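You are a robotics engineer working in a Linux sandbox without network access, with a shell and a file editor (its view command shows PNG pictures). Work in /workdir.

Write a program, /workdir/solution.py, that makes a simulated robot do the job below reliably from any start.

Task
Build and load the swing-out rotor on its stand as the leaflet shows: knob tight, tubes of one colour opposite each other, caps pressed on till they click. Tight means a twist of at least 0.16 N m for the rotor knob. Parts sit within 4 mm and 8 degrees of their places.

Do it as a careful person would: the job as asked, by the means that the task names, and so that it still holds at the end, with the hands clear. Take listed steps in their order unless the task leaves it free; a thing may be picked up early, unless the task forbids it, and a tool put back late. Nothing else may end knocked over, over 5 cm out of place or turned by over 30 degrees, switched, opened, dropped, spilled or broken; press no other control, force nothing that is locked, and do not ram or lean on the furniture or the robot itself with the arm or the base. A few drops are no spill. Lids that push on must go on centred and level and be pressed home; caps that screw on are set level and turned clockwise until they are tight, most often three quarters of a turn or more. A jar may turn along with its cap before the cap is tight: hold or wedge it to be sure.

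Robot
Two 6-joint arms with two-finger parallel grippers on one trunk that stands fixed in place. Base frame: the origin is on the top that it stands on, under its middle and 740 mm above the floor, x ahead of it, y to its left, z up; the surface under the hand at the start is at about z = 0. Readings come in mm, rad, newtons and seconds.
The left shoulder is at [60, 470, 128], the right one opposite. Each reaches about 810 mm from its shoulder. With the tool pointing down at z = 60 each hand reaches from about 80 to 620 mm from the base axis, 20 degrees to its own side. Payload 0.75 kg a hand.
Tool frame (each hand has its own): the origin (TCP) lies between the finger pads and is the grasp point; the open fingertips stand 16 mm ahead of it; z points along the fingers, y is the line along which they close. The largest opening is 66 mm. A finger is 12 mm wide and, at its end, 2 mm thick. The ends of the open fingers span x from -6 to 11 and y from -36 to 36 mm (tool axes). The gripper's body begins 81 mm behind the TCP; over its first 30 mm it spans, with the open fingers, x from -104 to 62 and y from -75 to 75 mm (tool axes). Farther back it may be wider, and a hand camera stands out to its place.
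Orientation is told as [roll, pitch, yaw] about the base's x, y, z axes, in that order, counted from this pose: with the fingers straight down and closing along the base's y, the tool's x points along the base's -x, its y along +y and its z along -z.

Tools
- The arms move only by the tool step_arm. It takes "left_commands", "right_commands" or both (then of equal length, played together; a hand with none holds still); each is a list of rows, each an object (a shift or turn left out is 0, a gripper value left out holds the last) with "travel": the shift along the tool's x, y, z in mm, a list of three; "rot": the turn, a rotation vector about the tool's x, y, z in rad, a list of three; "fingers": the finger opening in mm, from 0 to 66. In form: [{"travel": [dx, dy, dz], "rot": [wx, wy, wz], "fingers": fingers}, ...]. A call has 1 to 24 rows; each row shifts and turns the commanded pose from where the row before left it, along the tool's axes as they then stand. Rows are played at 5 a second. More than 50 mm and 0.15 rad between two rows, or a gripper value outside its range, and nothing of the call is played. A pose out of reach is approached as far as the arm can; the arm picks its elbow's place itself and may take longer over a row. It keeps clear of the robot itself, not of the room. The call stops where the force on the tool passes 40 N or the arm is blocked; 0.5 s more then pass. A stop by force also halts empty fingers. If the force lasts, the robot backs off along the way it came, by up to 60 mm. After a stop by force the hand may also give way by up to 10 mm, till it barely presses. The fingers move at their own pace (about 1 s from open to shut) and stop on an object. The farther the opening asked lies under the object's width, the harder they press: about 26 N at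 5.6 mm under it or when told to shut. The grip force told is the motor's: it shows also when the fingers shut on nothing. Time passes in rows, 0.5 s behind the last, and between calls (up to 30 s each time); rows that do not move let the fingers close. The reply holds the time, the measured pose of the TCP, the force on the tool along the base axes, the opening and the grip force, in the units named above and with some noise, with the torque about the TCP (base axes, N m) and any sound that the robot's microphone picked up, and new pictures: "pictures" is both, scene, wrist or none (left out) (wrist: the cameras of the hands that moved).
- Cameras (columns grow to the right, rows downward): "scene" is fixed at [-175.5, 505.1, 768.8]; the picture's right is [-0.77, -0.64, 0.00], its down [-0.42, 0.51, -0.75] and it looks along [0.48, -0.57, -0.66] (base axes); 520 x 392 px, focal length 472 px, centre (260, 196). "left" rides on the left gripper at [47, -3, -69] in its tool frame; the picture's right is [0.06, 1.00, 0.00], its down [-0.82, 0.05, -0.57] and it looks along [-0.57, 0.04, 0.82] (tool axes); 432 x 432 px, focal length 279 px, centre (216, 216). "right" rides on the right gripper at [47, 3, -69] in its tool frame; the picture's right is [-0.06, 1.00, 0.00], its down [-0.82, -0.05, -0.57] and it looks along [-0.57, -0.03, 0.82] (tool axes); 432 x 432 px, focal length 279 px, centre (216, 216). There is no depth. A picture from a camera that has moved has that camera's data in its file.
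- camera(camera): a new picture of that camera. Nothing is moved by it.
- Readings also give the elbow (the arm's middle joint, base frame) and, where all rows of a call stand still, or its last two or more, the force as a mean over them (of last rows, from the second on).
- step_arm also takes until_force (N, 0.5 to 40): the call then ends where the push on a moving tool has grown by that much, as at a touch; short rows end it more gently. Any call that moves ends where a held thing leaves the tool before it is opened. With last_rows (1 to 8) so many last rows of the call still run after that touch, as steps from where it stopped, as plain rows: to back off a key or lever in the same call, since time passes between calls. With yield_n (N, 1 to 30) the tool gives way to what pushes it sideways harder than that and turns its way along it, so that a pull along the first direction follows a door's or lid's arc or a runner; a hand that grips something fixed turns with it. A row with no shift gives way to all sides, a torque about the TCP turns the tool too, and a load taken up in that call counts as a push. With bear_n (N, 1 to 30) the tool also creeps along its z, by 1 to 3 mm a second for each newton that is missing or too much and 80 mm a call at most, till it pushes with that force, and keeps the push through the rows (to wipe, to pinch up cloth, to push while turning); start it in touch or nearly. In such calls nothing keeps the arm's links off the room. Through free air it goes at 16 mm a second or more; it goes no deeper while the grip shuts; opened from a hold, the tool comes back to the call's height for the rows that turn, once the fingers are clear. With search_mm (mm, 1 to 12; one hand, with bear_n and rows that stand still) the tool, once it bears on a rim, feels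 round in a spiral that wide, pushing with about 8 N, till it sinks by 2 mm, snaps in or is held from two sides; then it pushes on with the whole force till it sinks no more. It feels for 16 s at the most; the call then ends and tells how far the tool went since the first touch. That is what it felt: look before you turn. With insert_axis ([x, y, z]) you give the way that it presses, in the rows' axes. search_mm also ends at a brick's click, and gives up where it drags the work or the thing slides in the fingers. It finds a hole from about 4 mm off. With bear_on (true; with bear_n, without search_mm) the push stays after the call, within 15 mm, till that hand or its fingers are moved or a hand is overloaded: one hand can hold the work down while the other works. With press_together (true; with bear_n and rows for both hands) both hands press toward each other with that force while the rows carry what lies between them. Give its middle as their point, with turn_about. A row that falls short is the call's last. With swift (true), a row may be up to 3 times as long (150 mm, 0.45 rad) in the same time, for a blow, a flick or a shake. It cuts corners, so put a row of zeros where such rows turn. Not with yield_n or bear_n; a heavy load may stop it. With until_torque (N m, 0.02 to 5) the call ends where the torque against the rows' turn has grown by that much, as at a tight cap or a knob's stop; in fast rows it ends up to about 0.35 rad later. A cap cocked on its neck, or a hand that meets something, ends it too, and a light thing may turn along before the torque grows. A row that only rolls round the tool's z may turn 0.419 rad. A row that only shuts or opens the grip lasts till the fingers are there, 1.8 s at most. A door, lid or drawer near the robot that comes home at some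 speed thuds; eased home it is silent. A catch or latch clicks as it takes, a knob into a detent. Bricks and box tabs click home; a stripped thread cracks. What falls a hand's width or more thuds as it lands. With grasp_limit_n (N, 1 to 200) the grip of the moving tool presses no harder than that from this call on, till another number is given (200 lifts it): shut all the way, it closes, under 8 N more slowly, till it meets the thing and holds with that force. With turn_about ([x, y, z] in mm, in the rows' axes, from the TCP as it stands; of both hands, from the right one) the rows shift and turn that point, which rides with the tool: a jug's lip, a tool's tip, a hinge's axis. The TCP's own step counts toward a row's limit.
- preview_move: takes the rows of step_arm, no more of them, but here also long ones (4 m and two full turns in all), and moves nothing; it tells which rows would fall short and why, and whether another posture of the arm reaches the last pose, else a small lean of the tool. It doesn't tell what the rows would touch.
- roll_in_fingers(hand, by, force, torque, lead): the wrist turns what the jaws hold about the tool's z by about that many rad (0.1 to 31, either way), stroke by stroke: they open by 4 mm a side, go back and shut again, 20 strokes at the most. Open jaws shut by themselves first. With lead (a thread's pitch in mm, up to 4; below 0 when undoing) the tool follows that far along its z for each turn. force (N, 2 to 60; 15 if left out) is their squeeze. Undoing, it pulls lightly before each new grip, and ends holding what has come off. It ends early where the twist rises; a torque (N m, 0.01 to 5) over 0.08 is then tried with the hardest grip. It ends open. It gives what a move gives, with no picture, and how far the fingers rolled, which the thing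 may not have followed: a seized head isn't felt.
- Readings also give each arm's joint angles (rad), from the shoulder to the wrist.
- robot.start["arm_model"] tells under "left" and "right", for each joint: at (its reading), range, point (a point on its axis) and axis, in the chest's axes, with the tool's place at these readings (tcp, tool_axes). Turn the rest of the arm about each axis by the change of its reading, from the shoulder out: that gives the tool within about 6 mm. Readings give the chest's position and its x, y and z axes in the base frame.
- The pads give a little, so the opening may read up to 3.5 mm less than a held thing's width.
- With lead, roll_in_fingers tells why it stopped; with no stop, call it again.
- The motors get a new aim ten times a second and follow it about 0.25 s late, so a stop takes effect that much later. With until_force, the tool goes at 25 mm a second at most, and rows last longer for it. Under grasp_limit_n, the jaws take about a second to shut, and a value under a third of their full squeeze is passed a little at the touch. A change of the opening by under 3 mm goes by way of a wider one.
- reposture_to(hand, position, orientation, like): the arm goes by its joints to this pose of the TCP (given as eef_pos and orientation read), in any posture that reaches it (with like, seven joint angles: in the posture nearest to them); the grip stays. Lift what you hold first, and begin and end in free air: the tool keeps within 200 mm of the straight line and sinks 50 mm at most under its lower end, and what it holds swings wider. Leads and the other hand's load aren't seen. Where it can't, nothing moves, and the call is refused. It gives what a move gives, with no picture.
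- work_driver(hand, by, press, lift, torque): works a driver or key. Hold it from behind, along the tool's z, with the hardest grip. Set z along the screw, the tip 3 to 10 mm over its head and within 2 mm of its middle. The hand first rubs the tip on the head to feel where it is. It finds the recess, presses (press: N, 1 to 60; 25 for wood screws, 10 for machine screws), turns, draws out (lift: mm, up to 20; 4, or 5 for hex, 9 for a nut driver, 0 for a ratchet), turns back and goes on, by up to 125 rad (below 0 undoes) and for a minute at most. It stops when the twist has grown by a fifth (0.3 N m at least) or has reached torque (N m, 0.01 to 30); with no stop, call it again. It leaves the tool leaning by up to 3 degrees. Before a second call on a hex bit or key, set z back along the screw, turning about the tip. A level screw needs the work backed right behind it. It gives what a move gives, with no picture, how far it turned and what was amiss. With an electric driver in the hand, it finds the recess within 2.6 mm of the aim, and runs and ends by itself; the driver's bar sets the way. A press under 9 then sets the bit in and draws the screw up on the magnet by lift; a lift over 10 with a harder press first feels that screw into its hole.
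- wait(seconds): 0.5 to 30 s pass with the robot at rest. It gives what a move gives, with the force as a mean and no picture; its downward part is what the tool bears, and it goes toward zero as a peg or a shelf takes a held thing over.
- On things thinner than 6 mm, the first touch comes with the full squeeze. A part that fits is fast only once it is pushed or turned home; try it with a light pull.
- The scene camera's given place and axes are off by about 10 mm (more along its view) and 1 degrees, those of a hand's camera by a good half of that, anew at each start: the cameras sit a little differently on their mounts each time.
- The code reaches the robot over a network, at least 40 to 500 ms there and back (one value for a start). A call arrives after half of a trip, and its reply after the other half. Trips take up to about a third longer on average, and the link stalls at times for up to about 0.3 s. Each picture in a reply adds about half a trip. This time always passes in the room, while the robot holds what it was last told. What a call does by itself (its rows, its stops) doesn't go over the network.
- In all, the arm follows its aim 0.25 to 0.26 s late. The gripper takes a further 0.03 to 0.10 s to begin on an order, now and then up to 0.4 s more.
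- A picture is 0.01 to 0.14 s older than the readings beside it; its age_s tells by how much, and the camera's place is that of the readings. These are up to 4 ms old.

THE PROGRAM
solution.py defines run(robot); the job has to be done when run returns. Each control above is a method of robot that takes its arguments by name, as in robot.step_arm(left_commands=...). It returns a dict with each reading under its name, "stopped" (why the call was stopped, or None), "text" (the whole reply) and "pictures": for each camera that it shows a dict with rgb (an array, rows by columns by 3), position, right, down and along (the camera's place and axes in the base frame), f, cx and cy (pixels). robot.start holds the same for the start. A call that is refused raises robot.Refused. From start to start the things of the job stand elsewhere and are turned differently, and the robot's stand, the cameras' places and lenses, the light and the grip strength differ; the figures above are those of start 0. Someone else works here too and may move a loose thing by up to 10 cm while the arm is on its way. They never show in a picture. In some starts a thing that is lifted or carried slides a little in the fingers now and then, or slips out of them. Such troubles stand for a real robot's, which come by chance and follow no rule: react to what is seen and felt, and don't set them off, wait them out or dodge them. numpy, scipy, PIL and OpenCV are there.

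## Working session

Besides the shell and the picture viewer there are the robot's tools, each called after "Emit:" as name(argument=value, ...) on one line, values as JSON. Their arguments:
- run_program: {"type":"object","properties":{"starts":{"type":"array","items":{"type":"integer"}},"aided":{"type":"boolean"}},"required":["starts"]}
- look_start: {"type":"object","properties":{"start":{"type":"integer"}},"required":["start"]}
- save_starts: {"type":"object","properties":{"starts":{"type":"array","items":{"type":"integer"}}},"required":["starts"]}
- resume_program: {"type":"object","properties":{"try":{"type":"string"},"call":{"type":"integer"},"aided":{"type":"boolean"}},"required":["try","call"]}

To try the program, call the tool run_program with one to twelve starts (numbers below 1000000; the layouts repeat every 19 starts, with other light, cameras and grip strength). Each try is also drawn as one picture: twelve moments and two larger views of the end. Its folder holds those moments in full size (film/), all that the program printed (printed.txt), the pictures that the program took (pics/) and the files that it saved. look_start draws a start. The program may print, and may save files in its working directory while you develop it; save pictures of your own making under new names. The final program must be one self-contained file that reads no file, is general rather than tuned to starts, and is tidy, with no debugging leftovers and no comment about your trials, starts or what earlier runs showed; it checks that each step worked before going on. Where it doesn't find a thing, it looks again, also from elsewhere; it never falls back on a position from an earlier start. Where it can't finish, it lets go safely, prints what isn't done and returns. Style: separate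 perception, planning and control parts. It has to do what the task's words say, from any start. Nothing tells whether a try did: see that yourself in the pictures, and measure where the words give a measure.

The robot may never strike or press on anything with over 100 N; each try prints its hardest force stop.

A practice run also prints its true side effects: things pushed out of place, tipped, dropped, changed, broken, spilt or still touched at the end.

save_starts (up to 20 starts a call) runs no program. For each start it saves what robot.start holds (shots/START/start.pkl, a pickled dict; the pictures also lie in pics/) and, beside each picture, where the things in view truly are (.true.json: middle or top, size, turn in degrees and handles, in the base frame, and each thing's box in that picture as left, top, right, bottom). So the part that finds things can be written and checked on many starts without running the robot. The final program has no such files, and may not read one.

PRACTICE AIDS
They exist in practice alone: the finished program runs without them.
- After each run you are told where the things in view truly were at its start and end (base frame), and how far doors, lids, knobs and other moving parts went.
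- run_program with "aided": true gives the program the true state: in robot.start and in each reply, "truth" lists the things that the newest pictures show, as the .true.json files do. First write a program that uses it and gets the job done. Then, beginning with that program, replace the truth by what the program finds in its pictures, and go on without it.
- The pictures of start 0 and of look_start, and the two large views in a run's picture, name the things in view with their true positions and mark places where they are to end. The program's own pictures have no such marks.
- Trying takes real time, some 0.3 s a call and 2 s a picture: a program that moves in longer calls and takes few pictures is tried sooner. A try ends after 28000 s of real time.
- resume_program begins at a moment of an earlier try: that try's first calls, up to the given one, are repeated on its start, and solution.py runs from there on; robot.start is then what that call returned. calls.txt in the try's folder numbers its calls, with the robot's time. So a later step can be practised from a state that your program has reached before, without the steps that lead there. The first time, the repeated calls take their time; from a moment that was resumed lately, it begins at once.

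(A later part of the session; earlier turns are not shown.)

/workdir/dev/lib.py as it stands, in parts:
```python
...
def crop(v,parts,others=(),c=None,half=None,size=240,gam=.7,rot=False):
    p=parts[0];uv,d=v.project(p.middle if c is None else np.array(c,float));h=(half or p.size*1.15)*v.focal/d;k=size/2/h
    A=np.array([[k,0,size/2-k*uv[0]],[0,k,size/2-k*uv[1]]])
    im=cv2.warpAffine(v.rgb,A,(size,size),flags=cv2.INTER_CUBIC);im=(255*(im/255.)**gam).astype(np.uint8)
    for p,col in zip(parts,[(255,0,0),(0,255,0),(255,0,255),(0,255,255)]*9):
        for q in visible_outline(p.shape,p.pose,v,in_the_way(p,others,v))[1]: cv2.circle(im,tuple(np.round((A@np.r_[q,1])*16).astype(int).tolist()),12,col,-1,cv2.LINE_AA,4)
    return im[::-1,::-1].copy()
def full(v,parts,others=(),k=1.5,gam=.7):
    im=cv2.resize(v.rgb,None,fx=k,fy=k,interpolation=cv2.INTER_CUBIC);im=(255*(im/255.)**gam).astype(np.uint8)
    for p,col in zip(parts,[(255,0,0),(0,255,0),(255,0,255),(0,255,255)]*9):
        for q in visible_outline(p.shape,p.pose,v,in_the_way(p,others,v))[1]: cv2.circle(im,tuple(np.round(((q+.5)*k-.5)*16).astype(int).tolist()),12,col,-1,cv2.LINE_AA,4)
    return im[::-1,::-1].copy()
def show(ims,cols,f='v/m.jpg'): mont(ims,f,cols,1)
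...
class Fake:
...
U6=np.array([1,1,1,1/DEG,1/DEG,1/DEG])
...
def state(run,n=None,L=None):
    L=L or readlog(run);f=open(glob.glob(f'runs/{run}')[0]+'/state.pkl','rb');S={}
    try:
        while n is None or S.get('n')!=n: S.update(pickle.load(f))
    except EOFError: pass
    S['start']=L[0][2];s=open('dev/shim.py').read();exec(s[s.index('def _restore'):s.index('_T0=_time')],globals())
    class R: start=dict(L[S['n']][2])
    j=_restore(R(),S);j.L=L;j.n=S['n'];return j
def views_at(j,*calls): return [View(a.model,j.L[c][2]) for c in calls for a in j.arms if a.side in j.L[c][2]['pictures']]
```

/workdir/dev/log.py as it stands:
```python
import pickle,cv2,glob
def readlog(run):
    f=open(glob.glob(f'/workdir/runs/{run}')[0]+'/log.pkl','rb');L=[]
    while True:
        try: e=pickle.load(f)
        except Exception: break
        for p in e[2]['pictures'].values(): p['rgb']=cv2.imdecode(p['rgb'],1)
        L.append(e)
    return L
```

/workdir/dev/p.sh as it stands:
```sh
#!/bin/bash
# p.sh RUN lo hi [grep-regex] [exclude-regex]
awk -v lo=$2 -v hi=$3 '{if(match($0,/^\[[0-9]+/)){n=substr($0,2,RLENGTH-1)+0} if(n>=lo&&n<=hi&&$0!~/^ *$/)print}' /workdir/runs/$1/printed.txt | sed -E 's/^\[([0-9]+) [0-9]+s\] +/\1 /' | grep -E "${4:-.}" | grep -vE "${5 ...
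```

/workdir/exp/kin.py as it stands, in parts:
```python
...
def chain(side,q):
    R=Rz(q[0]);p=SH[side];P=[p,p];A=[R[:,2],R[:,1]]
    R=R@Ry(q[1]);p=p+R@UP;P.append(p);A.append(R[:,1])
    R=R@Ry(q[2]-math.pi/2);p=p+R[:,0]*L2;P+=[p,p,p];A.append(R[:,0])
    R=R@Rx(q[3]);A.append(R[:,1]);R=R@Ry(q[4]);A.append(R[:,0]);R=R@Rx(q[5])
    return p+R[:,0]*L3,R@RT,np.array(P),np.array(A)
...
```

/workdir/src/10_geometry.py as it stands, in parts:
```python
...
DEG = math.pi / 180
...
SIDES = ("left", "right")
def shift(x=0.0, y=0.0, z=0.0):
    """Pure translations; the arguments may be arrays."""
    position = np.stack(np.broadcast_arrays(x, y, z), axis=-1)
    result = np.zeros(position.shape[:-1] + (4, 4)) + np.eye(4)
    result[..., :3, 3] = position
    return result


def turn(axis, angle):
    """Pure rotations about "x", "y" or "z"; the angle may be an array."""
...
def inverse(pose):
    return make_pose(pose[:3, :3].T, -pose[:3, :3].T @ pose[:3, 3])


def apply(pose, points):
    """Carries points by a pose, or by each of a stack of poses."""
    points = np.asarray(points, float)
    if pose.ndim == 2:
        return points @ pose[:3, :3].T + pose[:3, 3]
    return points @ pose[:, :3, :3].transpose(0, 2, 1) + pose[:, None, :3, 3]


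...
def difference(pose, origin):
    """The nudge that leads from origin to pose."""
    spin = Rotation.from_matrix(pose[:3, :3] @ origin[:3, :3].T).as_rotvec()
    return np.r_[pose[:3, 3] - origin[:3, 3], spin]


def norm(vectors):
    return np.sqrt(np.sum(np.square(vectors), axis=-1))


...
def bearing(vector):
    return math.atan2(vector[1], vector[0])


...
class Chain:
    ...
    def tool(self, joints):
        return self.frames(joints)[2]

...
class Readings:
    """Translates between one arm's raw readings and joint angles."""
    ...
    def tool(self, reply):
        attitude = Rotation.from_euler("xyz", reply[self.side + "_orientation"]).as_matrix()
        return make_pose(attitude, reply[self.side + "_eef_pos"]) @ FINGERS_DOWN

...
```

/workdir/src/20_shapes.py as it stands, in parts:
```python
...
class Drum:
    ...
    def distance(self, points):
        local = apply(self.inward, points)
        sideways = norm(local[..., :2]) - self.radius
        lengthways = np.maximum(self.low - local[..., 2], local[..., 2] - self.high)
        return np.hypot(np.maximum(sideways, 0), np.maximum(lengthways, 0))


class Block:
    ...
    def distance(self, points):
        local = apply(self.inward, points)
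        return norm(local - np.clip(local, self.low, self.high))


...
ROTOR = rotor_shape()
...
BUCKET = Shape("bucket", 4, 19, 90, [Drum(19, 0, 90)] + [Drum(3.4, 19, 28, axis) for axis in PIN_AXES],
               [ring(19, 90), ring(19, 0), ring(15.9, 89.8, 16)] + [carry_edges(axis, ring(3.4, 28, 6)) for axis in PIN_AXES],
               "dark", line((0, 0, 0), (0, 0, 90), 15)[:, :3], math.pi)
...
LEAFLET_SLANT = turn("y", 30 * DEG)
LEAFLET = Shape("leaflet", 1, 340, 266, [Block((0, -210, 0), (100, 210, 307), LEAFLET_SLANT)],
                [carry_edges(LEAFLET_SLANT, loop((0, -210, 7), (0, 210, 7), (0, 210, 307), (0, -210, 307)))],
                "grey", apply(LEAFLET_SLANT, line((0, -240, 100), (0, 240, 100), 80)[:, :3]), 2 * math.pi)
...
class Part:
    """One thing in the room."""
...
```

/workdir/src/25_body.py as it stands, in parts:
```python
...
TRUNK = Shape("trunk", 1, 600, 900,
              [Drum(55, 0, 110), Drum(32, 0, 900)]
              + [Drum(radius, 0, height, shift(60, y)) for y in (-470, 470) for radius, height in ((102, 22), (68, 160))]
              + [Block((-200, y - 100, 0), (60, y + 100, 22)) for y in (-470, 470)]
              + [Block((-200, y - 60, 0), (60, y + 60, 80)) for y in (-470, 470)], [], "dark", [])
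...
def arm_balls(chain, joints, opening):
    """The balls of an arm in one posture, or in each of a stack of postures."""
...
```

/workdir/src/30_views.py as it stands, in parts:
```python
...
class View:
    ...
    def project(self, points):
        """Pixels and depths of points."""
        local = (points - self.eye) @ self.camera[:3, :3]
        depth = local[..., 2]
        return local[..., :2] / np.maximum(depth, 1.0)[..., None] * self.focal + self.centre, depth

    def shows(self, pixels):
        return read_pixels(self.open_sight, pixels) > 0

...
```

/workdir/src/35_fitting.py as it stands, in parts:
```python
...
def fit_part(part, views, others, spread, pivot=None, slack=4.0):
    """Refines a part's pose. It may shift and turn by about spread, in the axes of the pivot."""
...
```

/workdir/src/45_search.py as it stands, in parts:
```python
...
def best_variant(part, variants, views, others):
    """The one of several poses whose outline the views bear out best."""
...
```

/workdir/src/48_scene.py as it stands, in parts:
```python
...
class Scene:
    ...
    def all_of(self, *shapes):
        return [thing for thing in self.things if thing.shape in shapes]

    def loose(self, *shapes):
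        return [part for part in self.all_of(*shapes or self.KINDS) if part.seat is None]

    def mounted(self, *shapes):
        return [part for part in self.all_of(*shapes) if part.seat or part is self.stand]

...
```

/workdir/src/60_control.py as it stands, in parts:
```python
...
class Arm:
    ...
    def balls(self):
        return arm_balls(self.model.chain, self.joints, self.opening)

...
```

View /workdir/v/m1.jpg

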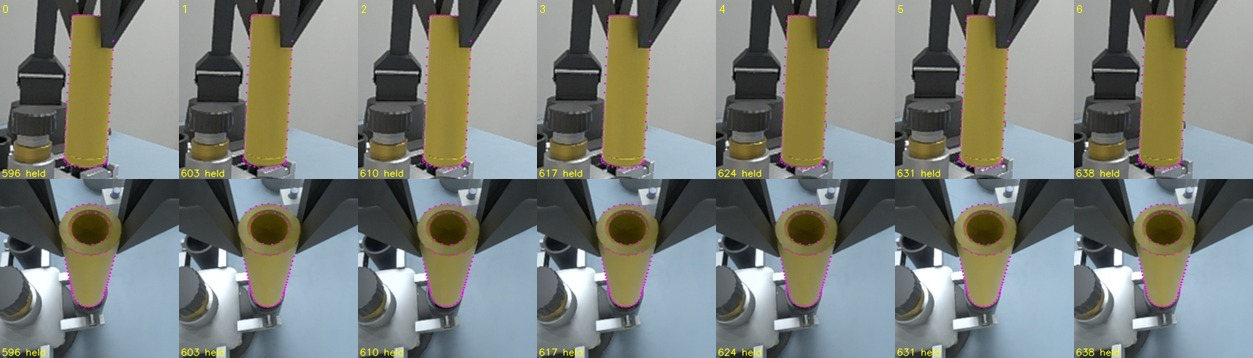

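View /workdir/v/m.jpg

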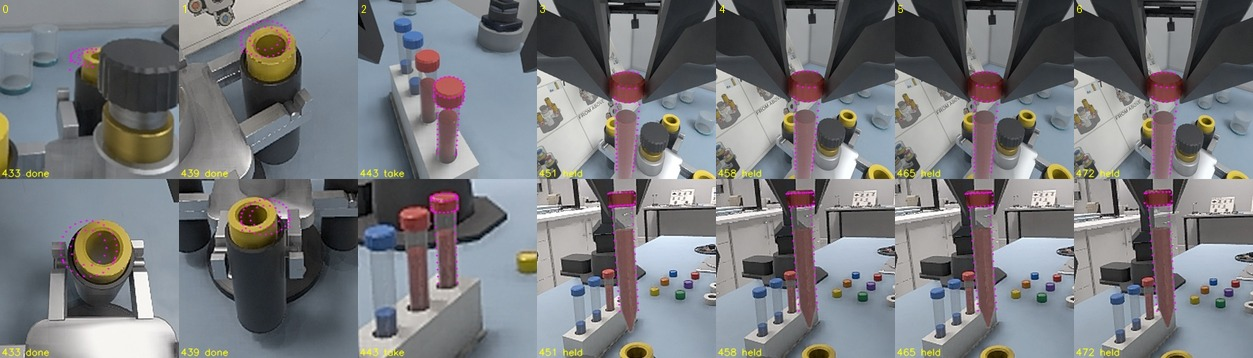

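```bash
cd /workdir && dev/p.sh 015_start17 449 462; cat > /tmp/t1.py <<'E'
exec(open('/workdir/dev/lib.py').read())
for run,calls in (('015_start17',(211,240,270,300,330,347,372,400,407,421,433,451,458)),('015_start4',(249,583,596,603,638))):
    L=readlog(run)
    pc=[i for i,e in enumerate(L) if e[2].get('pictures')]
    for c in calls:
        c=min(i for i in pc if i>=c and i-1 in pc)
        j=state(run,c,L);V=views_at(j,c-1,c);sc=j.scene;r=sc.all_of(ROTOR)[0]
        for v in V: v.screens=[a.balls for a in j.arms if a.model is not v.model]
        t=time.time()
        b=best_variant(r,list(r.pose@turn('z',np.arange(-12,12.1,1)*DEG)),V,sc.things)
        f=fit_part(Part(ROTOR,b),V,[t for t in sc.things if t is not r],[1,1,.3,.01,.01,.03],slack=2)
        print(run,c,'yaw',round(bearing(r.pose[:,0])/DEG,1),'stand',round(bearing(sc.stand.pose[:,0])/DEG,1),difference(f.pose,r.pose)*U6,f.pose[:3,3]-sc.stand.foot,round(f.support,2),f.evidence,round(time.time()-t,2))
E
OMP_NUM_THREADS=1 python /tmp/t1.py
```

```text
451 held (-4.7 -0.2 2.7 0.1 -2.3 -0.2) 0.65 99 20.40
451 seat adapter (-0.2 -0.6 -0.0 0.0 0.0 0.0) 0.59 46
452 moved 135.90 (-0.5 1.5 -0.3 0.2 0.1 0.0) F [-6.3, 10.3, -5.6]
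453 moved 127.90 (-0.2 0.7 2.2 -0.1 -0.1 0.1) F [7.8, -10.9, 4.2]
454 moved 112.90 (0.5 -1.5 8.9 -0.9 -0.6 0.1) F [3.4, -4.8, 4.4]
454 BLOCKED
455 moved 143.90 (0.0 -0.7 -1.5 -0.0 -0.1 -0.1) F [-6.7, 10.4, -6.4]
458 held (-0.4 0.4 0.7 -0.2 0.1 0.2) 0.71 100 20.40
458 seat adapter (0.1 -0.2 -0.0 0.0 0.0 -0.0) 0.52 46
459 moved 135.90 (-0.8 0.6 0.8 -0.1 0.4 0.0) F [7.0, -10.6, 4.5]
460 moved 127.90 (0.0 -0.5 0.7 -0.2 -0.2 0.1) F [7.0, -10.0, 4.0]
461 moved 112.90 (-0.1 -2.6 8.6 -0.9 -0.5 0.0) F [5.9, -8.4, 6.0]
461 BLOCKED
462 moved 143.90 (-1.4 -1.5 -1.7 -0.3 0.1 -0.3) F [-7.4, 9.7, -5.8]
015_start17 215 yaw -90.1 stand 0.1 [ 0.33 -0.48 -0.18  0.04 -0.08 -0.17] [ 0.23 -1.59 76.27] 0.8 152 0.28
015_start17 240 yaw -90.1 stand 0.1 [ 0.06  0.14  0.04 -0.15  0.34  0.99] [-0.17 -0.97 76.07] 0.76 123 0.29
015_start17 273 yaw -89.0 stand 0.1 [ 0.04 -0.02 -0.06 -0.15  0.03 -0.04] [-0.27 -0.55 76.08] 0.8 283 0.34
015_start17 305 yaw -88.5 stand 0.1 [-0.29  0.06  0.02  0.16  0.02  0.06] [-0.59 -0.58 76.21] 0.74 156 0.35
015_start17 330 yaw -88.5 stand 0.1 [ 0.33 -0.35  0.11 -0.22 -0.   -0.01] [ 0.03 -1.   76.3 ] 0.78 160 0.35
015_start17 347 yaw -88.5 stand 0.1 [-0.29 -0.02  0.    0.17  0.11 -0.45] [-0.59 -0.66 76.19] 0.79 185 0.34
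015_start17 372 yaw -88.5 stand 0.1 [-0.44  0.18 -0.02  0.09  0.09 -0.17] [-0.74 -0.46 76.17] 0.81 198 0.35
015_start17 400 yaw -88.5 stand 0.1 [-0.56  0.17  0.15  0.06  0.05 -4.75] [-0.86 -0.47 76.34] 0.82 145 0.36
015_start17 407 yaw -88.5 stand 0.1 [-0.71  0.1   0.07 -0.13  0.05 -4.  ] [-1.02 -0.55 76.26] 0.81 154 0.36
015_start17 421 yaw -88.5 stand 0.1 [-0.33  0.51  0.07 -0.16  0.15 -3.5 ] [-0.64 -0.13 76.26] 0.77 160 0.36
015_start17 433 yaw -88.5 stand 0.1 [-0.28  0.34  0.03  0.    0.04 -4.77] [-0.58 -0.3  76.22] 0.76 155 0.36
015_start17 451 yaw -88.5 stand 0.1 [-0.12  0.19 -0.11  0.06 -0.14 -4.81] [-0.43 -0.45 76.08] 0.78 137 0.38
015_start17 458 yaw -88.5 stand 0.1 [-0.09  0.53  0.    0.16  0.01 -4.73] [-0.4  -0.11 76.19] 0.78 140 0.37
015_start4 249 yaw -0.7 stand -0.6 [-0.11 -0.01  0.    0.01  0.1  -0.05] [-0.54  0.01 76.17] 0.8 271 0.31
015_start4 583 yaw 0.9 stand -0.6 [ 0.04 -0.03  0.04 -0.05  0.02  0.29] [ 0.24 -0.36 76.53] 0.77 221 0.34
015_start4 596 yaw 0.9 stand -0.6 [-0.14 -0.47 -0.15 -0.11 -0.01  0.16] [ 0.06 -0.81 76.34] 0.8 263 0.35
015_start4 603 yaw 0.9 stand -0.6 [ 0.21 -0.23 -0.01 -0.01 -0.03  0.19] [ 0.41 -0.56 76.48] 0.8 258 0.36
015_start4 638 yaw 0.9 stand -0.6 [-0.19 -0.32 -0.15 -0.08 -0.03 -0.21] [ 0.01 -0.65 76.34] 0.81 258 0.36
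```

```bash
cd /workdir && dev/p.sh 015_start4 300 600 'TAKE|SETTLE|STOCK|TROU'; cat > /tmp/t1.py <<'E'
exec(open('/workdir/dev/lib.py').read())
run='015_start4';L=readlog(run);ims=[]
for c in (596,638):
    j=state(run,c,L);V=views_at(j,c-1,c);sc=j.scene;r=sc.all_of(ROTOR)[0]
    b=min(sc.mounted(BUCKET),key=lambda b:norm(b.foot-[300,-70,20]))
    print(apply(inverse(r.pose),b.foot))
    g=best_variant(b,[shift(x,y)@b.pose for x in range(-6,7,2) for y in range(-6,7,2)],V,sc.things)
    f=fit_part(Part(BUCKET,g),V,[t for t in sc.things if t is not b],[1.5,1.5,.3,.02,.02,.03],shift(*b.top),2)
    print(difference(f.pose,b.pose)*U6,f.support,apply(inverse(r.pose),Part(BUCKET,f.pose).top))
    ims+=[crop(v,[b],sc.things,b.top-[0,0,20],55,330) for v in V]
show(ims,4)
E
OMP_NUM_THREADS=1 python /tmp/t1.py
```

```text
306 TROUBLE in hand the bucket does not go into its place
386 STOCK [('adapter', 372, -72, 50, 0), ('adapter', 328, -502, 49, 0), ('adapter', 254, -450, 49, 0), ('adapter', 511, -484, 49, 
386 TAKE bucket (233.3 -381.0 45.2) lean 0 right tilt 0 cost 1.55 to (299.3 -71.3 21.0)
423 SETTLE bucket (0.1 0.7 -0.1) 1.26 0.73 172
423 TAKE bucket (201.1 0.4 45.1) lean 0 right tilt 0 cost 1.50 to (368.6 -146.2 21.0)
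432 TROUBLE the bucket slipped out of the fingers
504 SETTLE bucket (0.3 0.2 0.4) 1.36 0.39 659
504 SETTLE bucket (0.0 -0.7 -1.4) 0.45 0.32 619
504 SETTLE bucket (-0.7 -0.1 -2.9) 0.84 0.35 566
504 STOCK [('adapter', 373, -72, 49, 0), ('adapter', 328, -502, 49, 0), ('adapter', 254, -450, 49, 0), ('adapter', 510, -484, 49, 
504 TAKE bucket (125.3 -186.4 44.4) lean 0 right tilt 0 cost 1.49 to (368.6 -146.2 21.0)
532 SETTLE bucket (0.4 1.2 1.0) 0.94 0.63 168
532 TAKE bucket (202.1 -0.6 45.2) lean 0 right tilt 10 cost 1.68 to (225.3 -138.4 20.9)
558 SETTLE bucket (0.1 -0.7 -0.1) 1.25 0.58 143
558 TAKE bucket (281.7 -309.7 45.0) lean 0 right tilt 0 cost 1.49 to (295.6 -214.3 20.8)
583 SETTLE bucket (-0.0 -0.1 -0.7) 0.52 0.72 141
583 TAKE adapter (327.5 -502.2 49.5) lean 0 right tilt 0 cost 1.21 to (300.5 -70.6 24.3)
[  4.46  72.09 -55.65]
[-6.14 -1.   -0.14 -0.39  0.22 -0.53] 0.7326387063167723 [-1.33 71.79 34.21]
[  4.46  72.09 -55.65]
[-5.3  -0.47  0.05 -0.14 -0.54 -0.08] 0.6669562510475788 [-1.68 71.93 34.39]
```

View /workdir/v/m.jpg

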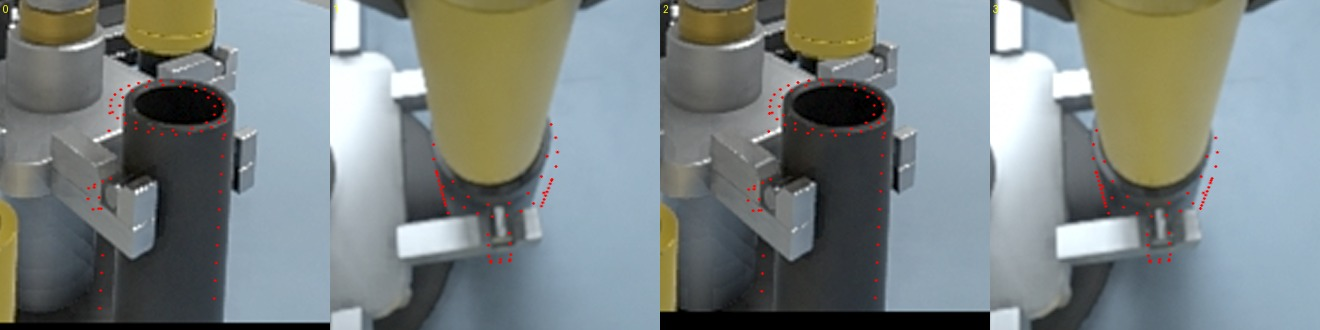

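```bash
cd /workdir && ls v exp | head -80; cat > /tmp/t1.py <<'E'
exec(open('/workdir/dev/lib.py').read())
run='015_start17';L=readlog(run)
j=state(run,300,L);sc=j.scene;lf=sc.all_of(LEAFLET)[0]
pc=[i for i,e in enumerate(L) if e[2].get('pictures') and i>0][:40]
V=views_at(j,*pc)
u,w=np.meshgrid(np.arange(210,-210,-.33),np.arange(307,0,-.33))
P=apply(lf.pose@LEAFLET_SLANT,np.stack([0*u,u,w],-1).reshape(-1,3))
S=[];W=[]
for v in V:
    px,d=v.project(P);ok=v.shows(px)&(d>30)
    if ok.mean()<.15: continue
    S.append(cv2.remap(v.rgb,np.float32(px.reshape(*u.shape,2)),None,cv2.INTER_CUBIC));W.append((ok/d**4).reshape(u.shape))
S=np.array(S,float);W=np.array(W)
im=(S*W[...,None]).sum(0)/(W.sum(0)[...,None]+1e-20)
cv2.imwrite('v/m.jpg',im[...,::-1].clip(0,255).astype(np.uint8));print(len(S))
E
OMP_NUM_THREADS=1 python /tmp/t1.py
```

```text
exp:
T2.pkl
b1.py
ba.py
base.py
c0.pkl
c1.pkl
c10.pkl
c11.pkl
c12.pkl
c13.pkl
c14.pkl
c15.pkl
c16.pkl
c17.pkl
c18.pkl
c2.pkl
c3.pkl
c4.pkl
c5.pkl
c6.pkl
c7.pkl
c8.pkl
c9.pkl
cal2.pkl
cal8.pkl
e1.py
e2.py
e3.py
e4.py
e5.py
fitm.py
k0.pkl
k1.pkl
k10.pkl
k11.pkl
k12.pkl
k13.pkl
k14.pkl
k15.pkl
k16.pkl
k17.pkl
k18.pkl
k2.pkl
k3.pkl
k4.pkl
k5.pkl
k6.pkl
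k7.pkl
k8.pkl
k9.pkl
kin.py
knob.py
knob2.py
meas.py
plot.py
sfm.py

v:
m.jpg
m.png
m1.jpg
scenes_a.jpg
scenes_b.jpg
scenes_c.jpg
19
```

View /workdir/v/m.jpg

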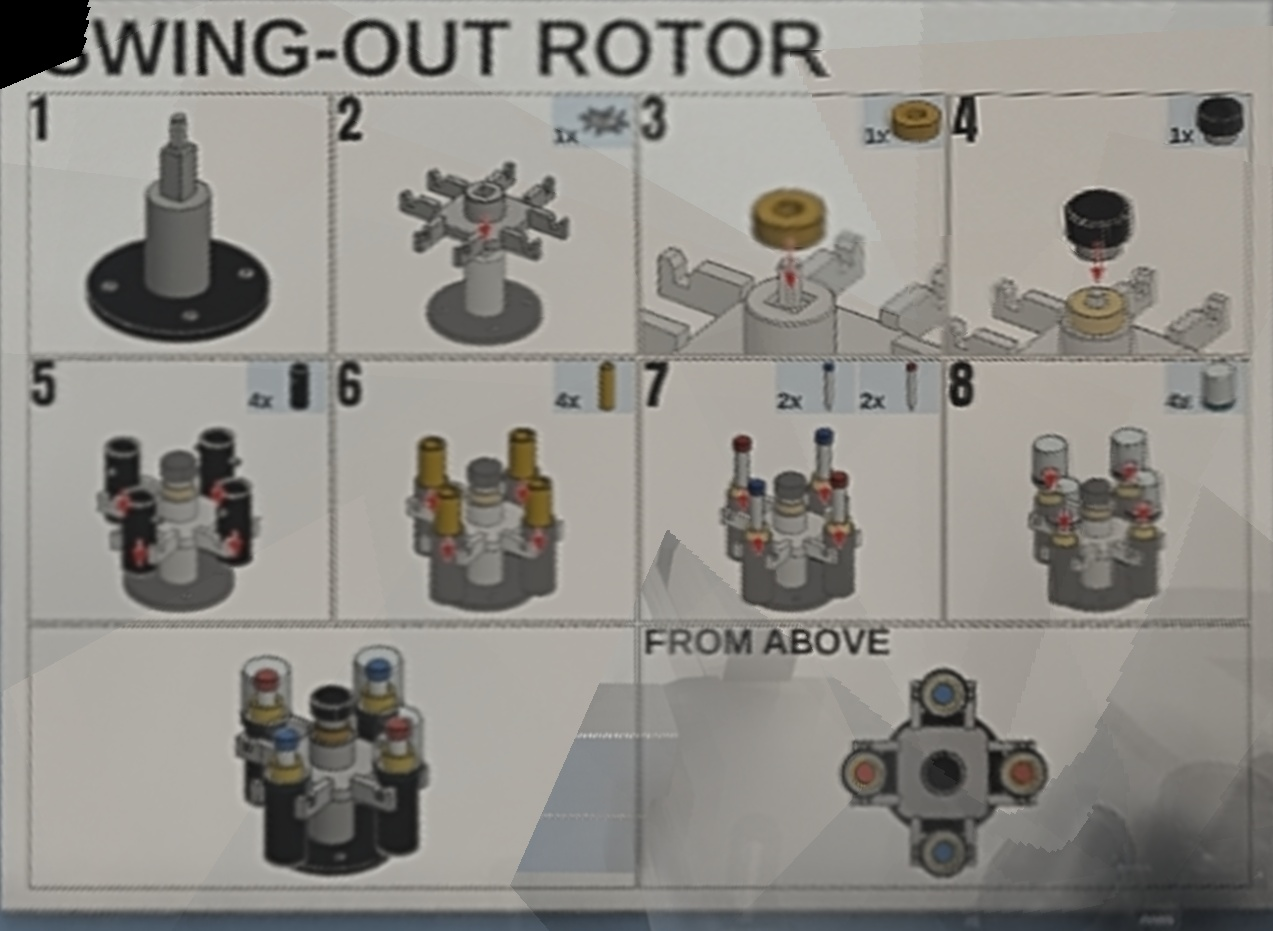

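```bash
cd /workdir && for s in 15 17 2 4 6 9; do echo "== $s: $(grep -c 'heard: snap' runs/015_start$s/printed.txt) snaps; $(grep -o 'heard: [a-z ,]*' runs/015_start$s/printed.txt | sort | uniq -c | tr '\n' ' ')"; W=150 dev/p.sh 015_start$s 0 900 'others' | tr '\n' ' ' | sed "s/others //g; s/[][']//g" | cut -c1-700; echo; done; dev/p.sh 015_start17 372 387; W=330 dev/p.sh 015_start2 60 100 '!!|TAKE'
```

```text
== 15: 2 snaps;       2 heard: snap 
173 (cap, (0.34), 35) 278 (cap, (0.29), 19) 381 (cap, (0.49), 28) 461 (cap, (0.43), 35) 752 (cap, (0.38), 38) 

== 17: 4 snaps;       4 heard: snap 

== 2: 3 snaps;       3 heard: snap 
75 (adapter, (0.08), 90), (bucket, (0.07), 34), (bucket, (0.49), 101), (cap, (0.07), 31) 

== 4: 3 snaps;       3 heard: snap 

== 6: 2 snaps;       2 heard: snap 

== 9: 1 snaps;       1 heard: snap 
133 (cap, (0.43), 39) 261 (cap, (0.46), 61) 443 (cap, (0.44), 61) 515 (cap, (0.5), 61) 542 (cap, (0.5), 61) 811 (cap, (0.49), 36) 

372 held (-0.1 0.0 -0.8 0.7 -0.1 -0.0) 0.73 117 28.60
372 seat bucket (-0.4 0.1 -0.0 0.0 0.0 0.6) 0.79 139
373 moved 122.80 (0.4 0.6 -0.6 0.1 -0.2 0.2) F [-0.1, 0.1, 2.1]
374 moved 114.80 (-0.8 1.5 2.2 0.1 0.1 0.2) F [4.0, 5.7, 1.9]
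375 moved 130.80 (0.7 -0.9 -0.7 -0.1 0.1 -0.4) F [-4.3, -5.6, -3.3]
376 moved 122.80 (-0.2 -0.5 -0.6 -0.3 0.0 -0.0) F [6.2, 7.2, 2.3]
377 moved 114.80 (-0.5 0.1 -0.5 -0.1 0.0 0.1) F [4.6, 7.2, 1.9]
378 moved 99.80 (-0.7 1.1 0.1 0.2 0.0 0.2) F [3.8, 6.2, 1.2]
379 moved 39.80 (-0.2 1.1 -0.9 0.1 0.1 -0.2) F [0.5, 0.9, 1.6]
380 moved 32.80 (0.4 1.1 -0.7 0.0 0.1 -0.0) F [0.4, 2.6, 8.3]
382 held (-1.0 0.1 0.1 0.0 -0.6 -0.0) 0.70 50 28.60
387 SETTLE adapter (0.4 0.5 0.6) 0.50 0.57 92
387 TAKE adapter (221.4 -210.1 49.6) lean 0 right tilt 0 cost 1.19 to (403.4 -164.3 23.5)
71 TAKE adapter (426.3 -13.6 49.7) lean 0 right tilt 10 cost 1.36 to (94.0 -144.0 0.0)
  !! 72 step_arm ["left hand out of reach, approached as far as the arm can: row 16 (row 16: the arm would meet the robot's body; short by 32.0 mm and 0.0 rad)"]
91 TAKE bucket (359.2 -171.0 44.8) lean 0 right tilt 0 cost 1.08 to (346.0 -276.0 0.0)
  !! refused reposture_to it found no way there; nothing moved
  !! 92 step_arm ['left hand out of reach, approached as far as the arm can: row 8 (row 8: joint 5 at its end (1 is at the shoulder); short by 42.0 mm and 0.017 rad)']
```

```bash
cd /workdir && grep -n "TAKE cap" runs/015_start17/printed.txt | cut -c1-30; W=110 dev/p.sh 015_start17 660 2000 'moved|press|snap|SETTLE|held|TAKE|closed' | head -70
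```

```text
338:[680 979s] TAKE cap (136.3
355:[708 1019s] TAKE cap (402.
370:[734 1057s] TAKE cap (447.
384:[758 1086s] TAKE cap (331.
664 closed 19.80 22.20 (-0.1 0.7 -0.1 0.3 0.1 -0.3)
668 held (0.1 -0.0 -1.2 0.1 0.3 -0.1) 0.63 82 19.80
669 moved 133.60 (-0.1 -0.4 -0.5 0.2 0.1 0.0) F [3.6, 5.4, 1.5]
670 moved 125.60 (-0.1 0.6 0.0 0.1 -0.0 0.3) F [0.5, 0.4, 2.4]
671 moved 110.60 (0.0 1.2 -1.1 0.1 -0.1 0.4) F [-0.3, 0.7, 2.1]
672 moved 43.60 (0.7 0.7 -1.1 -0.2 -0.1 -0.1) F [0.4, 1.1, 1.6]
673 moved 29.60 (1.7 1.2 1.3 0.1 -0.3 -0.1) F [-1.0, 0.4, 3.8]
675 held (3.6 -0.3 -3.8 0.1 2.2 -0.2) 0.64 40 19.80
680 SETTLE red tube (0.0 0.4 1.9) 0.98 0.83 80
680 TAKE cap (136.3 -271.6 27.8) lean 0 right tilt 10 cost 1.65 to (400.1 -19.7 100.3)
688 closed 41.90 22.20 (1.1 -0.8 -1.0 0.0 0.1 0.2)
693 held (0.6 0.3 -1.0 -0.0 0.1 0.1) 0.81 80 41.90
694 moved 158.30 (-1.1 0.4 0.3 -0.0 -0.1 0.3) F [5.8, 8.2, 0.9]
695 moved 115.30 (1.0 1.6 1.6 0.2 -0.2 -0.2) F [6.8, 9.9, 1.6]
696 moved 166.30 (-0.4 -1.0 -1.3 -0.1 0.3 0.2) F [-7.0, -7.7, -4.2]
697 moved 158.30 (1.0 -1.1 -0.0 -0.3 0.1 -0.3) F [8.4, 10.0, 2.8]
698 moved 115.30 (0.3 0.4 0.1 -0.2 -0.0 -0.2) F [7.5, 9.3, 2.2]
699 moved 111.30 (-0.5 0.5 -0.3 0.3 -0.2 0.1) F [7.5, 9.9, 1.1]
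  !! 700 step_arm ['heard: snap']
700 moved 100.30 (0.4 0.8 1.7 0.7 -0.2 0.1) F [-3.0, -3.2, 3.0]
702 held (0.1 0.0 0.3 0.3 0.6 -0.1) 0.81 79 41.90
708 SETTLE cap (-0.9 -0.5 1.6) 1.85 0.77 119
708 TAKE cap (402.8 -444.7 26.3) lean 0 right tilt 10 cost 1.37 to (472.8 -91.3 100.3)
716 closed 42.00 22.20 (-1.1 -1.3 -2.2 -0.2 0.3 0.0)
721 held (-0.3 -0.2 -1.0 -0.2 -0.1 0.0) 0.65 77 42.00
722 moved 158.20 (-0.9 -0.2 -0.4 0.1 0.0 0.1) F [9.1, 9.3, 3.6]
723 moved 115.20 (0.3 -0.0 0.7 -0.1 -0.2 0.5) F [9.1, 7.8, 2.1]
724 moved 111.20 (0.2 -0.0 0.3 -0.1 -0.1 0.1) F [7.8, 8.2, 2.0]
725 moved 100.20 (0.4 0.7 2.9 0.3 -0.4 -0.0) F [6.6, 5.6, 2.4]
727 held (0.4 -0.2 -0.3 0.0 0.2 -0.0) 0.81 75 42.00
  !! 728 step_arm ['heard: snap']
728 press 12 (0.5 0.0 80.7) [2.1, 1.3, 19.3]
734 SETTLE cap (-0.0 -0.4 1.9) 0.28 0.79 120
734 TAKE cap (447.2 -370.8 27.5) lean 0 right tilt 0 cost 1.16 to (328.9 -93.0 100.3)
742 closed 39.50 21.60 (-0.0 1.2 -1.5 0.1 0.2 -0.0)
746 held (0.2 1.2 -0.9 -0.7 -0.3 0.0) 0.74 82 39.50
747 moved 158.40 (-1.8 0.7 0.6 0.1 0.1 -0.2) F [-0.2, -0.4, 1.7]
748 moved 115.40 (0.3 0.2 0.6 0.0 -0.0 0.1) F [-0.8, 0.8, 2.2]
749 moved 111.40 (0.5 0.3 0.1 -0.2 0.1 0.2) F [0.6, 0.2, 1.9]
  !! 750 step_arm ['heard: snap']
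750 moved 100.40 (-0.1 0.1 2.3 -0.1 0.2 0.0) F [1.5, 2.2, 9.6]
752 held (-0.2 0.5 0.6 -0.1 0.1 0.0) 0.73 79 39.50
758 SETTLE cap (0.2 0.2 1.5) 0.52 0.72 118
758 TAKE cap (331.3 -321.6 27.3) lean 0 right tilt 0 cost 1.17 to (403.4 -164.3 100.0)
766 closed 40.50 21.40 (-1.3 1.2 -1.2 0.1 0.3 -0.1)
771 held (0.1 1.1 -0.4 -0.5 0.4 -0.0) 0.69 90 40.60
772 moved 158.00 (-0.3 -0.6 -0.5 -0.3 0.4 -0.0) F [0.8, -0.3, 2.2]
773 moved 115.00 (-0.3 0.2 0.3 0.0 0.0 -0.4) F [1.2, -0.1, 0.8]
774 moved 111.00 (-0.5 0.4 -0.1 -0.1 0.2 0.2) F [0.1, -0.3, 1.8]
  !! 775 step_arm ['heard: snap']
775 moved 100.00 (-0.7 0.4 1.8 0.0 0.1 0.2) F [1.5, 2.5, 10.3]
777 held (-0.4 0.2 0.1 0.3 -1.0 -0.0) 0.68 67 40.60
783 SETTLE cap (-0.1 0.2 1.9) 0.68 0.76 96
```

```bash
cd /workdir && grep -h "robot's body" runs/0*/printed.txt | wc -l; grep -l "robot's body" runs/0*/printed.txt; cat > /tmp/t1.py <<'E'
exec(open('/workdir/dev/lib.py').read())
run='015_start2';L=readlog(run);ims=[]
for c in (71,72,74,75,90):
    j=state(run,c,L);a=j.arms[0]
    print(c,a.joints,a.tool[:3,3],a.tool[:3,2],L[c][2]['left_elbow'],L[c][2]['left_force'])
    B=a.balls
    print([ (round(float((s.distance(B.centres)-B.radii).min()),0),int((s.distance(B.centres)-B.radii).argmin())) for s in TRUNK.solids[:2]],len(B.radii), (j.arms[1].balls.distance(B.centres)-B.radii).min())
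j=state(run,72,L);a=j.arms[0];print(a.command,a.model.chain.tool(a.command)[:3,3]);B=arm_balls(a.model.chain,a.command,66)
print([ (round(float((s.distance(B.centres)-B.radii).min()),0),int((s.distance(B.centres)-B.radii).argmin())) for s in TRUNK.solids[:2]],(j.arms[1].balls.distance(B.centres)-B.radii).min())
j=state(run,75,L);V=views_at(j,74,75)
print(L[72][2]['text'])
show([full(v,j.scene.loose(),j.scene.things,1.3) for v in V],2)
E
OMP_NUM_THREADS=1 python /tmp/t1.py
```

```text
7
runs/009_start5/printed.txt
runs/015_start15/printed.txt
runs/015_start2/printed.txt
71 [-0.48 -0.17  1.5   0.    1.79 -0.04] [329.14 334.74 308.09] [ 0.02  0.02 -1.  ] [64.6, 466.7, 434.8] [0.2, -0.5, 0.7]
[(420.0, 21), (350.0, 33)] 57 572.9393217897001
72 [-2.2   0.29  1.33  0.72  1.6  -1.66] [-83.81  45.55 241.06] [ 0.59 -0.34 -0.73] [-26.3, 352.2, 395.6] [3.5, 4.3, -2.7]
[(122.0, 1), (33.0, 38)] 57 441.80834604544157
74 [-2.2   0.29  1.32  0.72  1.6  -1.66] [-83.78  44.82 241.52] [ 0.59 -0.34 -0.73] [-26.3, 352.2, 395.6] [2.8, 4.1, -0.2]
[(122.0, 1), (32.0, 38)] 57 350.12884651151126
75 [-2.19  0.29  1.32  0.72  1.6  -1.66] [-83.77  44.73 241.52] [ 0.59 -0.34 -0.73] [-26.3, 352.2, 395.6] [3.3, 3.9, -0.3]
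[(122.0, 1), (32.0, 38)] 57 350.04413210693497
90 [-2.19  0.3   1.32  0.73  1.6  -1.66] [-83.51  43.19 241.45] [ 0.59 -0.35 -0.73] [-24.0, 351.4, 397.7] [0.5, 1.0, 0.5]
[(121.0, 1), (31.0, 38)] 57 156.44607075894018
[-2.09  0.57  1.12  0.73  1.47 -1.66] [-82.87 -39.54 169.91]
[(43.0, 1), (23.0, 38)] 371.89866210623615
clock: 169.5
left_eef_pos: [-84.1, 44.3, 233.9]
left_orientation: [0.022, -0.729, -0.555]
left_force: [3.5, 4.3, -2.7]
left_torque: [0.09, -0.01, -0.02]
left_gripper_width: 65.9
left_finger_force: 0.0
left_joint angles: [2.196, 0.293, 0.0, 1.326, -0.724, 1.602, 1.656]
left_elbow: [-26.3, 352.2, 395.6]
left hand out of reach, approached as far as the arm can: row 16 (row 16: the arm would meet the robot's body; short by 32.0 mm and 0.0 rad)
right_eef_pos: [368.9, -411.1, 298.7]
right_orientation: [-0.002, -0.005, 0.172]
right_force: [1.7, 0.7, -0.1]
right_torque: [-0.04, -0.05, -0.05]
right_gripper_width: 65.9
right_finger_force: 0.0
right_joint angles: [0.19, -0.127, 0.0, 1.478, -0.002, 1.787, 0.017]
right_elbow: [83.4, -466.3, 434.6]
left joints allow a turn about the tool's z of: [0.0, -0.524]
chest position: [-0.0, -0.0, 127.9]
chest axes: [[1.0, 0.0, 0.0], [0.0, 1.0, 0.0], [0.0, 0.0, 1.0]]
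```

View /workdir/v/m.jpg

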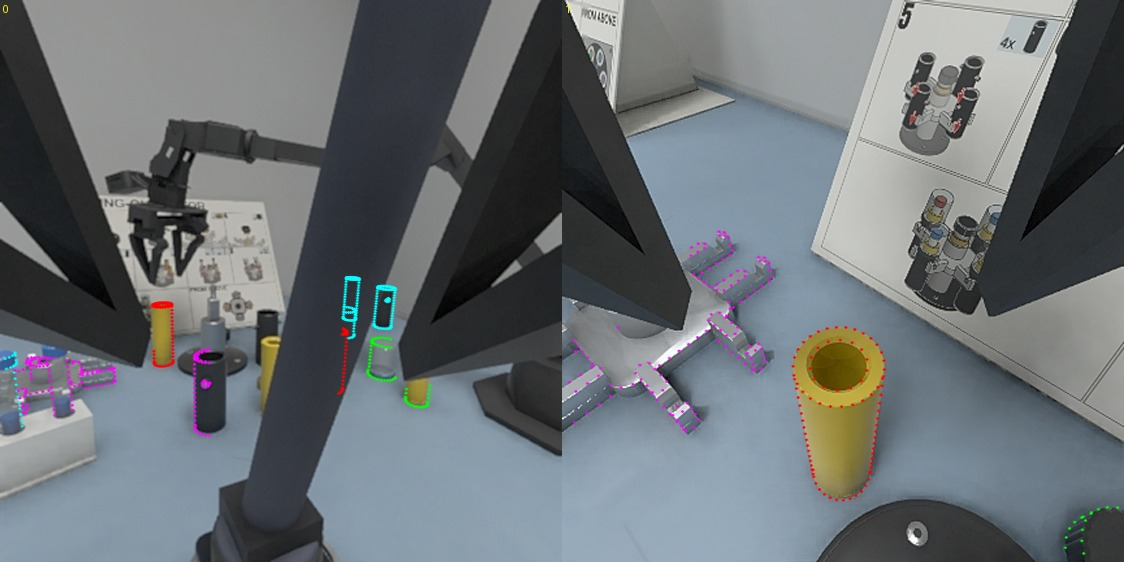

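```bash
cd /workdir && grep -h "robot's body" runs/009_start5/printed.txt runs/015_start15/printed.txt | cut -c1-190; cat > /tmp/t1.py <<'E'
exec(open('/workdir/dev/lib.py').read())
for run in ('015_start15','015_start2','015_start4','015_start6','015_start9','015_start17','009_start5'):
    L=readlog(run);st=L[0][2];R={s:Readings(st,s) for s in SIDES};rows=[]
    for i,e in enumerate(L):
        o=e[2]
        if 'text' not in o or (o.get('pictures') and i): continue
        B={s:arm_balls(R[s].chain,np.delete(o[s+'_joint angles'],2)*R[s].signs,o[s+'_gripper_width']) for s in SIDES}
        g=[min((s.distance(b.centres)-b.radii).min() for b in B.values()) for s in TRUNK.solids[:2]]
        D=cdist(B['left'].centres,B['right'].centres)-B['left'].radii[:,None]-B['right'].radii
        g3=min((s.distance(b.centres)-b.radii).min() for b in B.values() for s in TRUNK.solids[2:])
        rows.append((i,*g,D.min(),g3,"robot's body" in o['text']))
    rows=np.array(rows);print(run,'min',rows[:,1:5].min(0),'events',rows[rows[:,5]>0][:,:5].round().tolist())
E
OMP_NUM_THREADS=1 python /tmp/t1.py
```

```text
  !! 125 step_arm ["right hand out of reach, approached as far as the arm can: row 4 (row 4: the arm would meet the robot's body; short by 3.0 mm and 0.0 rad)"]
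  !! 1394 step_arm ["left hand out of reach, approached as far as the arm can: row 14 (row 14: the arm would meet the robot's body; short by 26.0 mm and 0.105 rad)"]
015_start15 min [35.84 31.08 22.05 18.41] events [[1394.0, 157.0, 44.0, 406.0, 70.0]]
015_start2 min [17.01 17.91 18.37 22.43] events [[72.0, 115.0, 29.0, 436.0, 83.0], [938.0, 77.0, 29.0, 31.0, 75.0], [1042.0, 141.0, 42.0, 518.0, 55.0], [1151.0, 136.0, 41.0, 490.0, 74.0], [1262.0, 136.0, 42.0, 516.0, 54.0]]
015_start4 min [22.96 15.64 20.   45.48] events []
015_start6 min [59.36 25.83 -2.54 23.82] events []
015_start9 min [57.63 19.6  19.27 12.44] events []
015_start17 min [18.95 35.82 15.23 50.5 ] events []
009_start5 min [19.27 21.73 52.05 23.8 ] events [[125.0, 196.0, 83.0, 221.0, 24.0]]
```

```bash
cd /workdir && cat > /tmp/t1.py <<'E'
exec(open('/workdir/dev/lib.py').read())
for run in ('015_start15','015_start2','015_start6','009_start5'):
    L=readlog(run);st=L[0][2];R={s:Readings(st,s) for s in SIDES};rows=[]
    for i,e in enumerate(L):
        o=e[2]
        if 'text' not in o or (o.get('pictures') and i): continue
        B={s:arm_balls(R[s].chain,np.delete(o[s+'_joint angles'],2)*R[s].signs,o[s+'_gripper_width']) for s in SIDES}
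        D=cdist(B['left'].centres,B['right'].centres)-B['left'].radii[:,None]-B['right'].radii
        if "robot's body" in o['text'] or D.min()<8: print(run,i,list(e[1])[0],o['left_eef_pos'],o['right_eef_pos'],round(D.min()),np.unravel_index(D.argmin(),D.shape))
E
OMP_NUM_THREADS=1 python /tmp/t1.py | sed 's/np.int64//g'; cat dev/log.py
```

```text
015_start15 1394 left_commands [-165.1, 84.9, 225.3] [343.7, -541.1, 158.5] 406 ((38), (54))
015_start2 72 left_commands [-84.1, 44.3, 233.9] [368.9, -411.1, 298.7] 436 ((38), (54))
015_start2 938 right_commands [-69.5, 115.2, 173.8] [-142.9, -42.9, 196.4] 31 ((38), (38))
015_start2 1042 left_commands [-152.6, 91.2, 210.6] [647.8, -396.7, 142.2] 518 ((38), (50))
015_start2 1151 left_commands [-153.7, 86.4, 205.0] [598.3, -419.7, 166.7] 490 ((38), (50))
015_start2 1262 left_commands [-154.1, 86.2, 204.8] [649.0, -401.2, 145.5] 516 ((38), (50))
015_start6 230 right_commands [397.3, -12.4, 193.8] [398.8, -138.3, 206.6] -2 ((38), (38))
015_start6 231 right_commands [397.3, -12.4, 193.8] [399.0, -138.6, 206.9] -3 ((38), (38))
009_start5 125 right_commands [262.2, -41.4, 249.2] [139.4, -325.3, 19.7] 221 ((15), (37))
import pickle,cv2,glob
def readlog(run):
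    f=open(glob.glob(f'/workdir/runs/{run}')[0]+'/log.pkl','rb');L=[]
    while True:
        try: e=pickle.load(f)
        except Exception: break
        for p in e[2]['pictures'].values(): p['rgb']=cv2.imdecode(p['rgb'],1)
        L.append(e)
    return L
```

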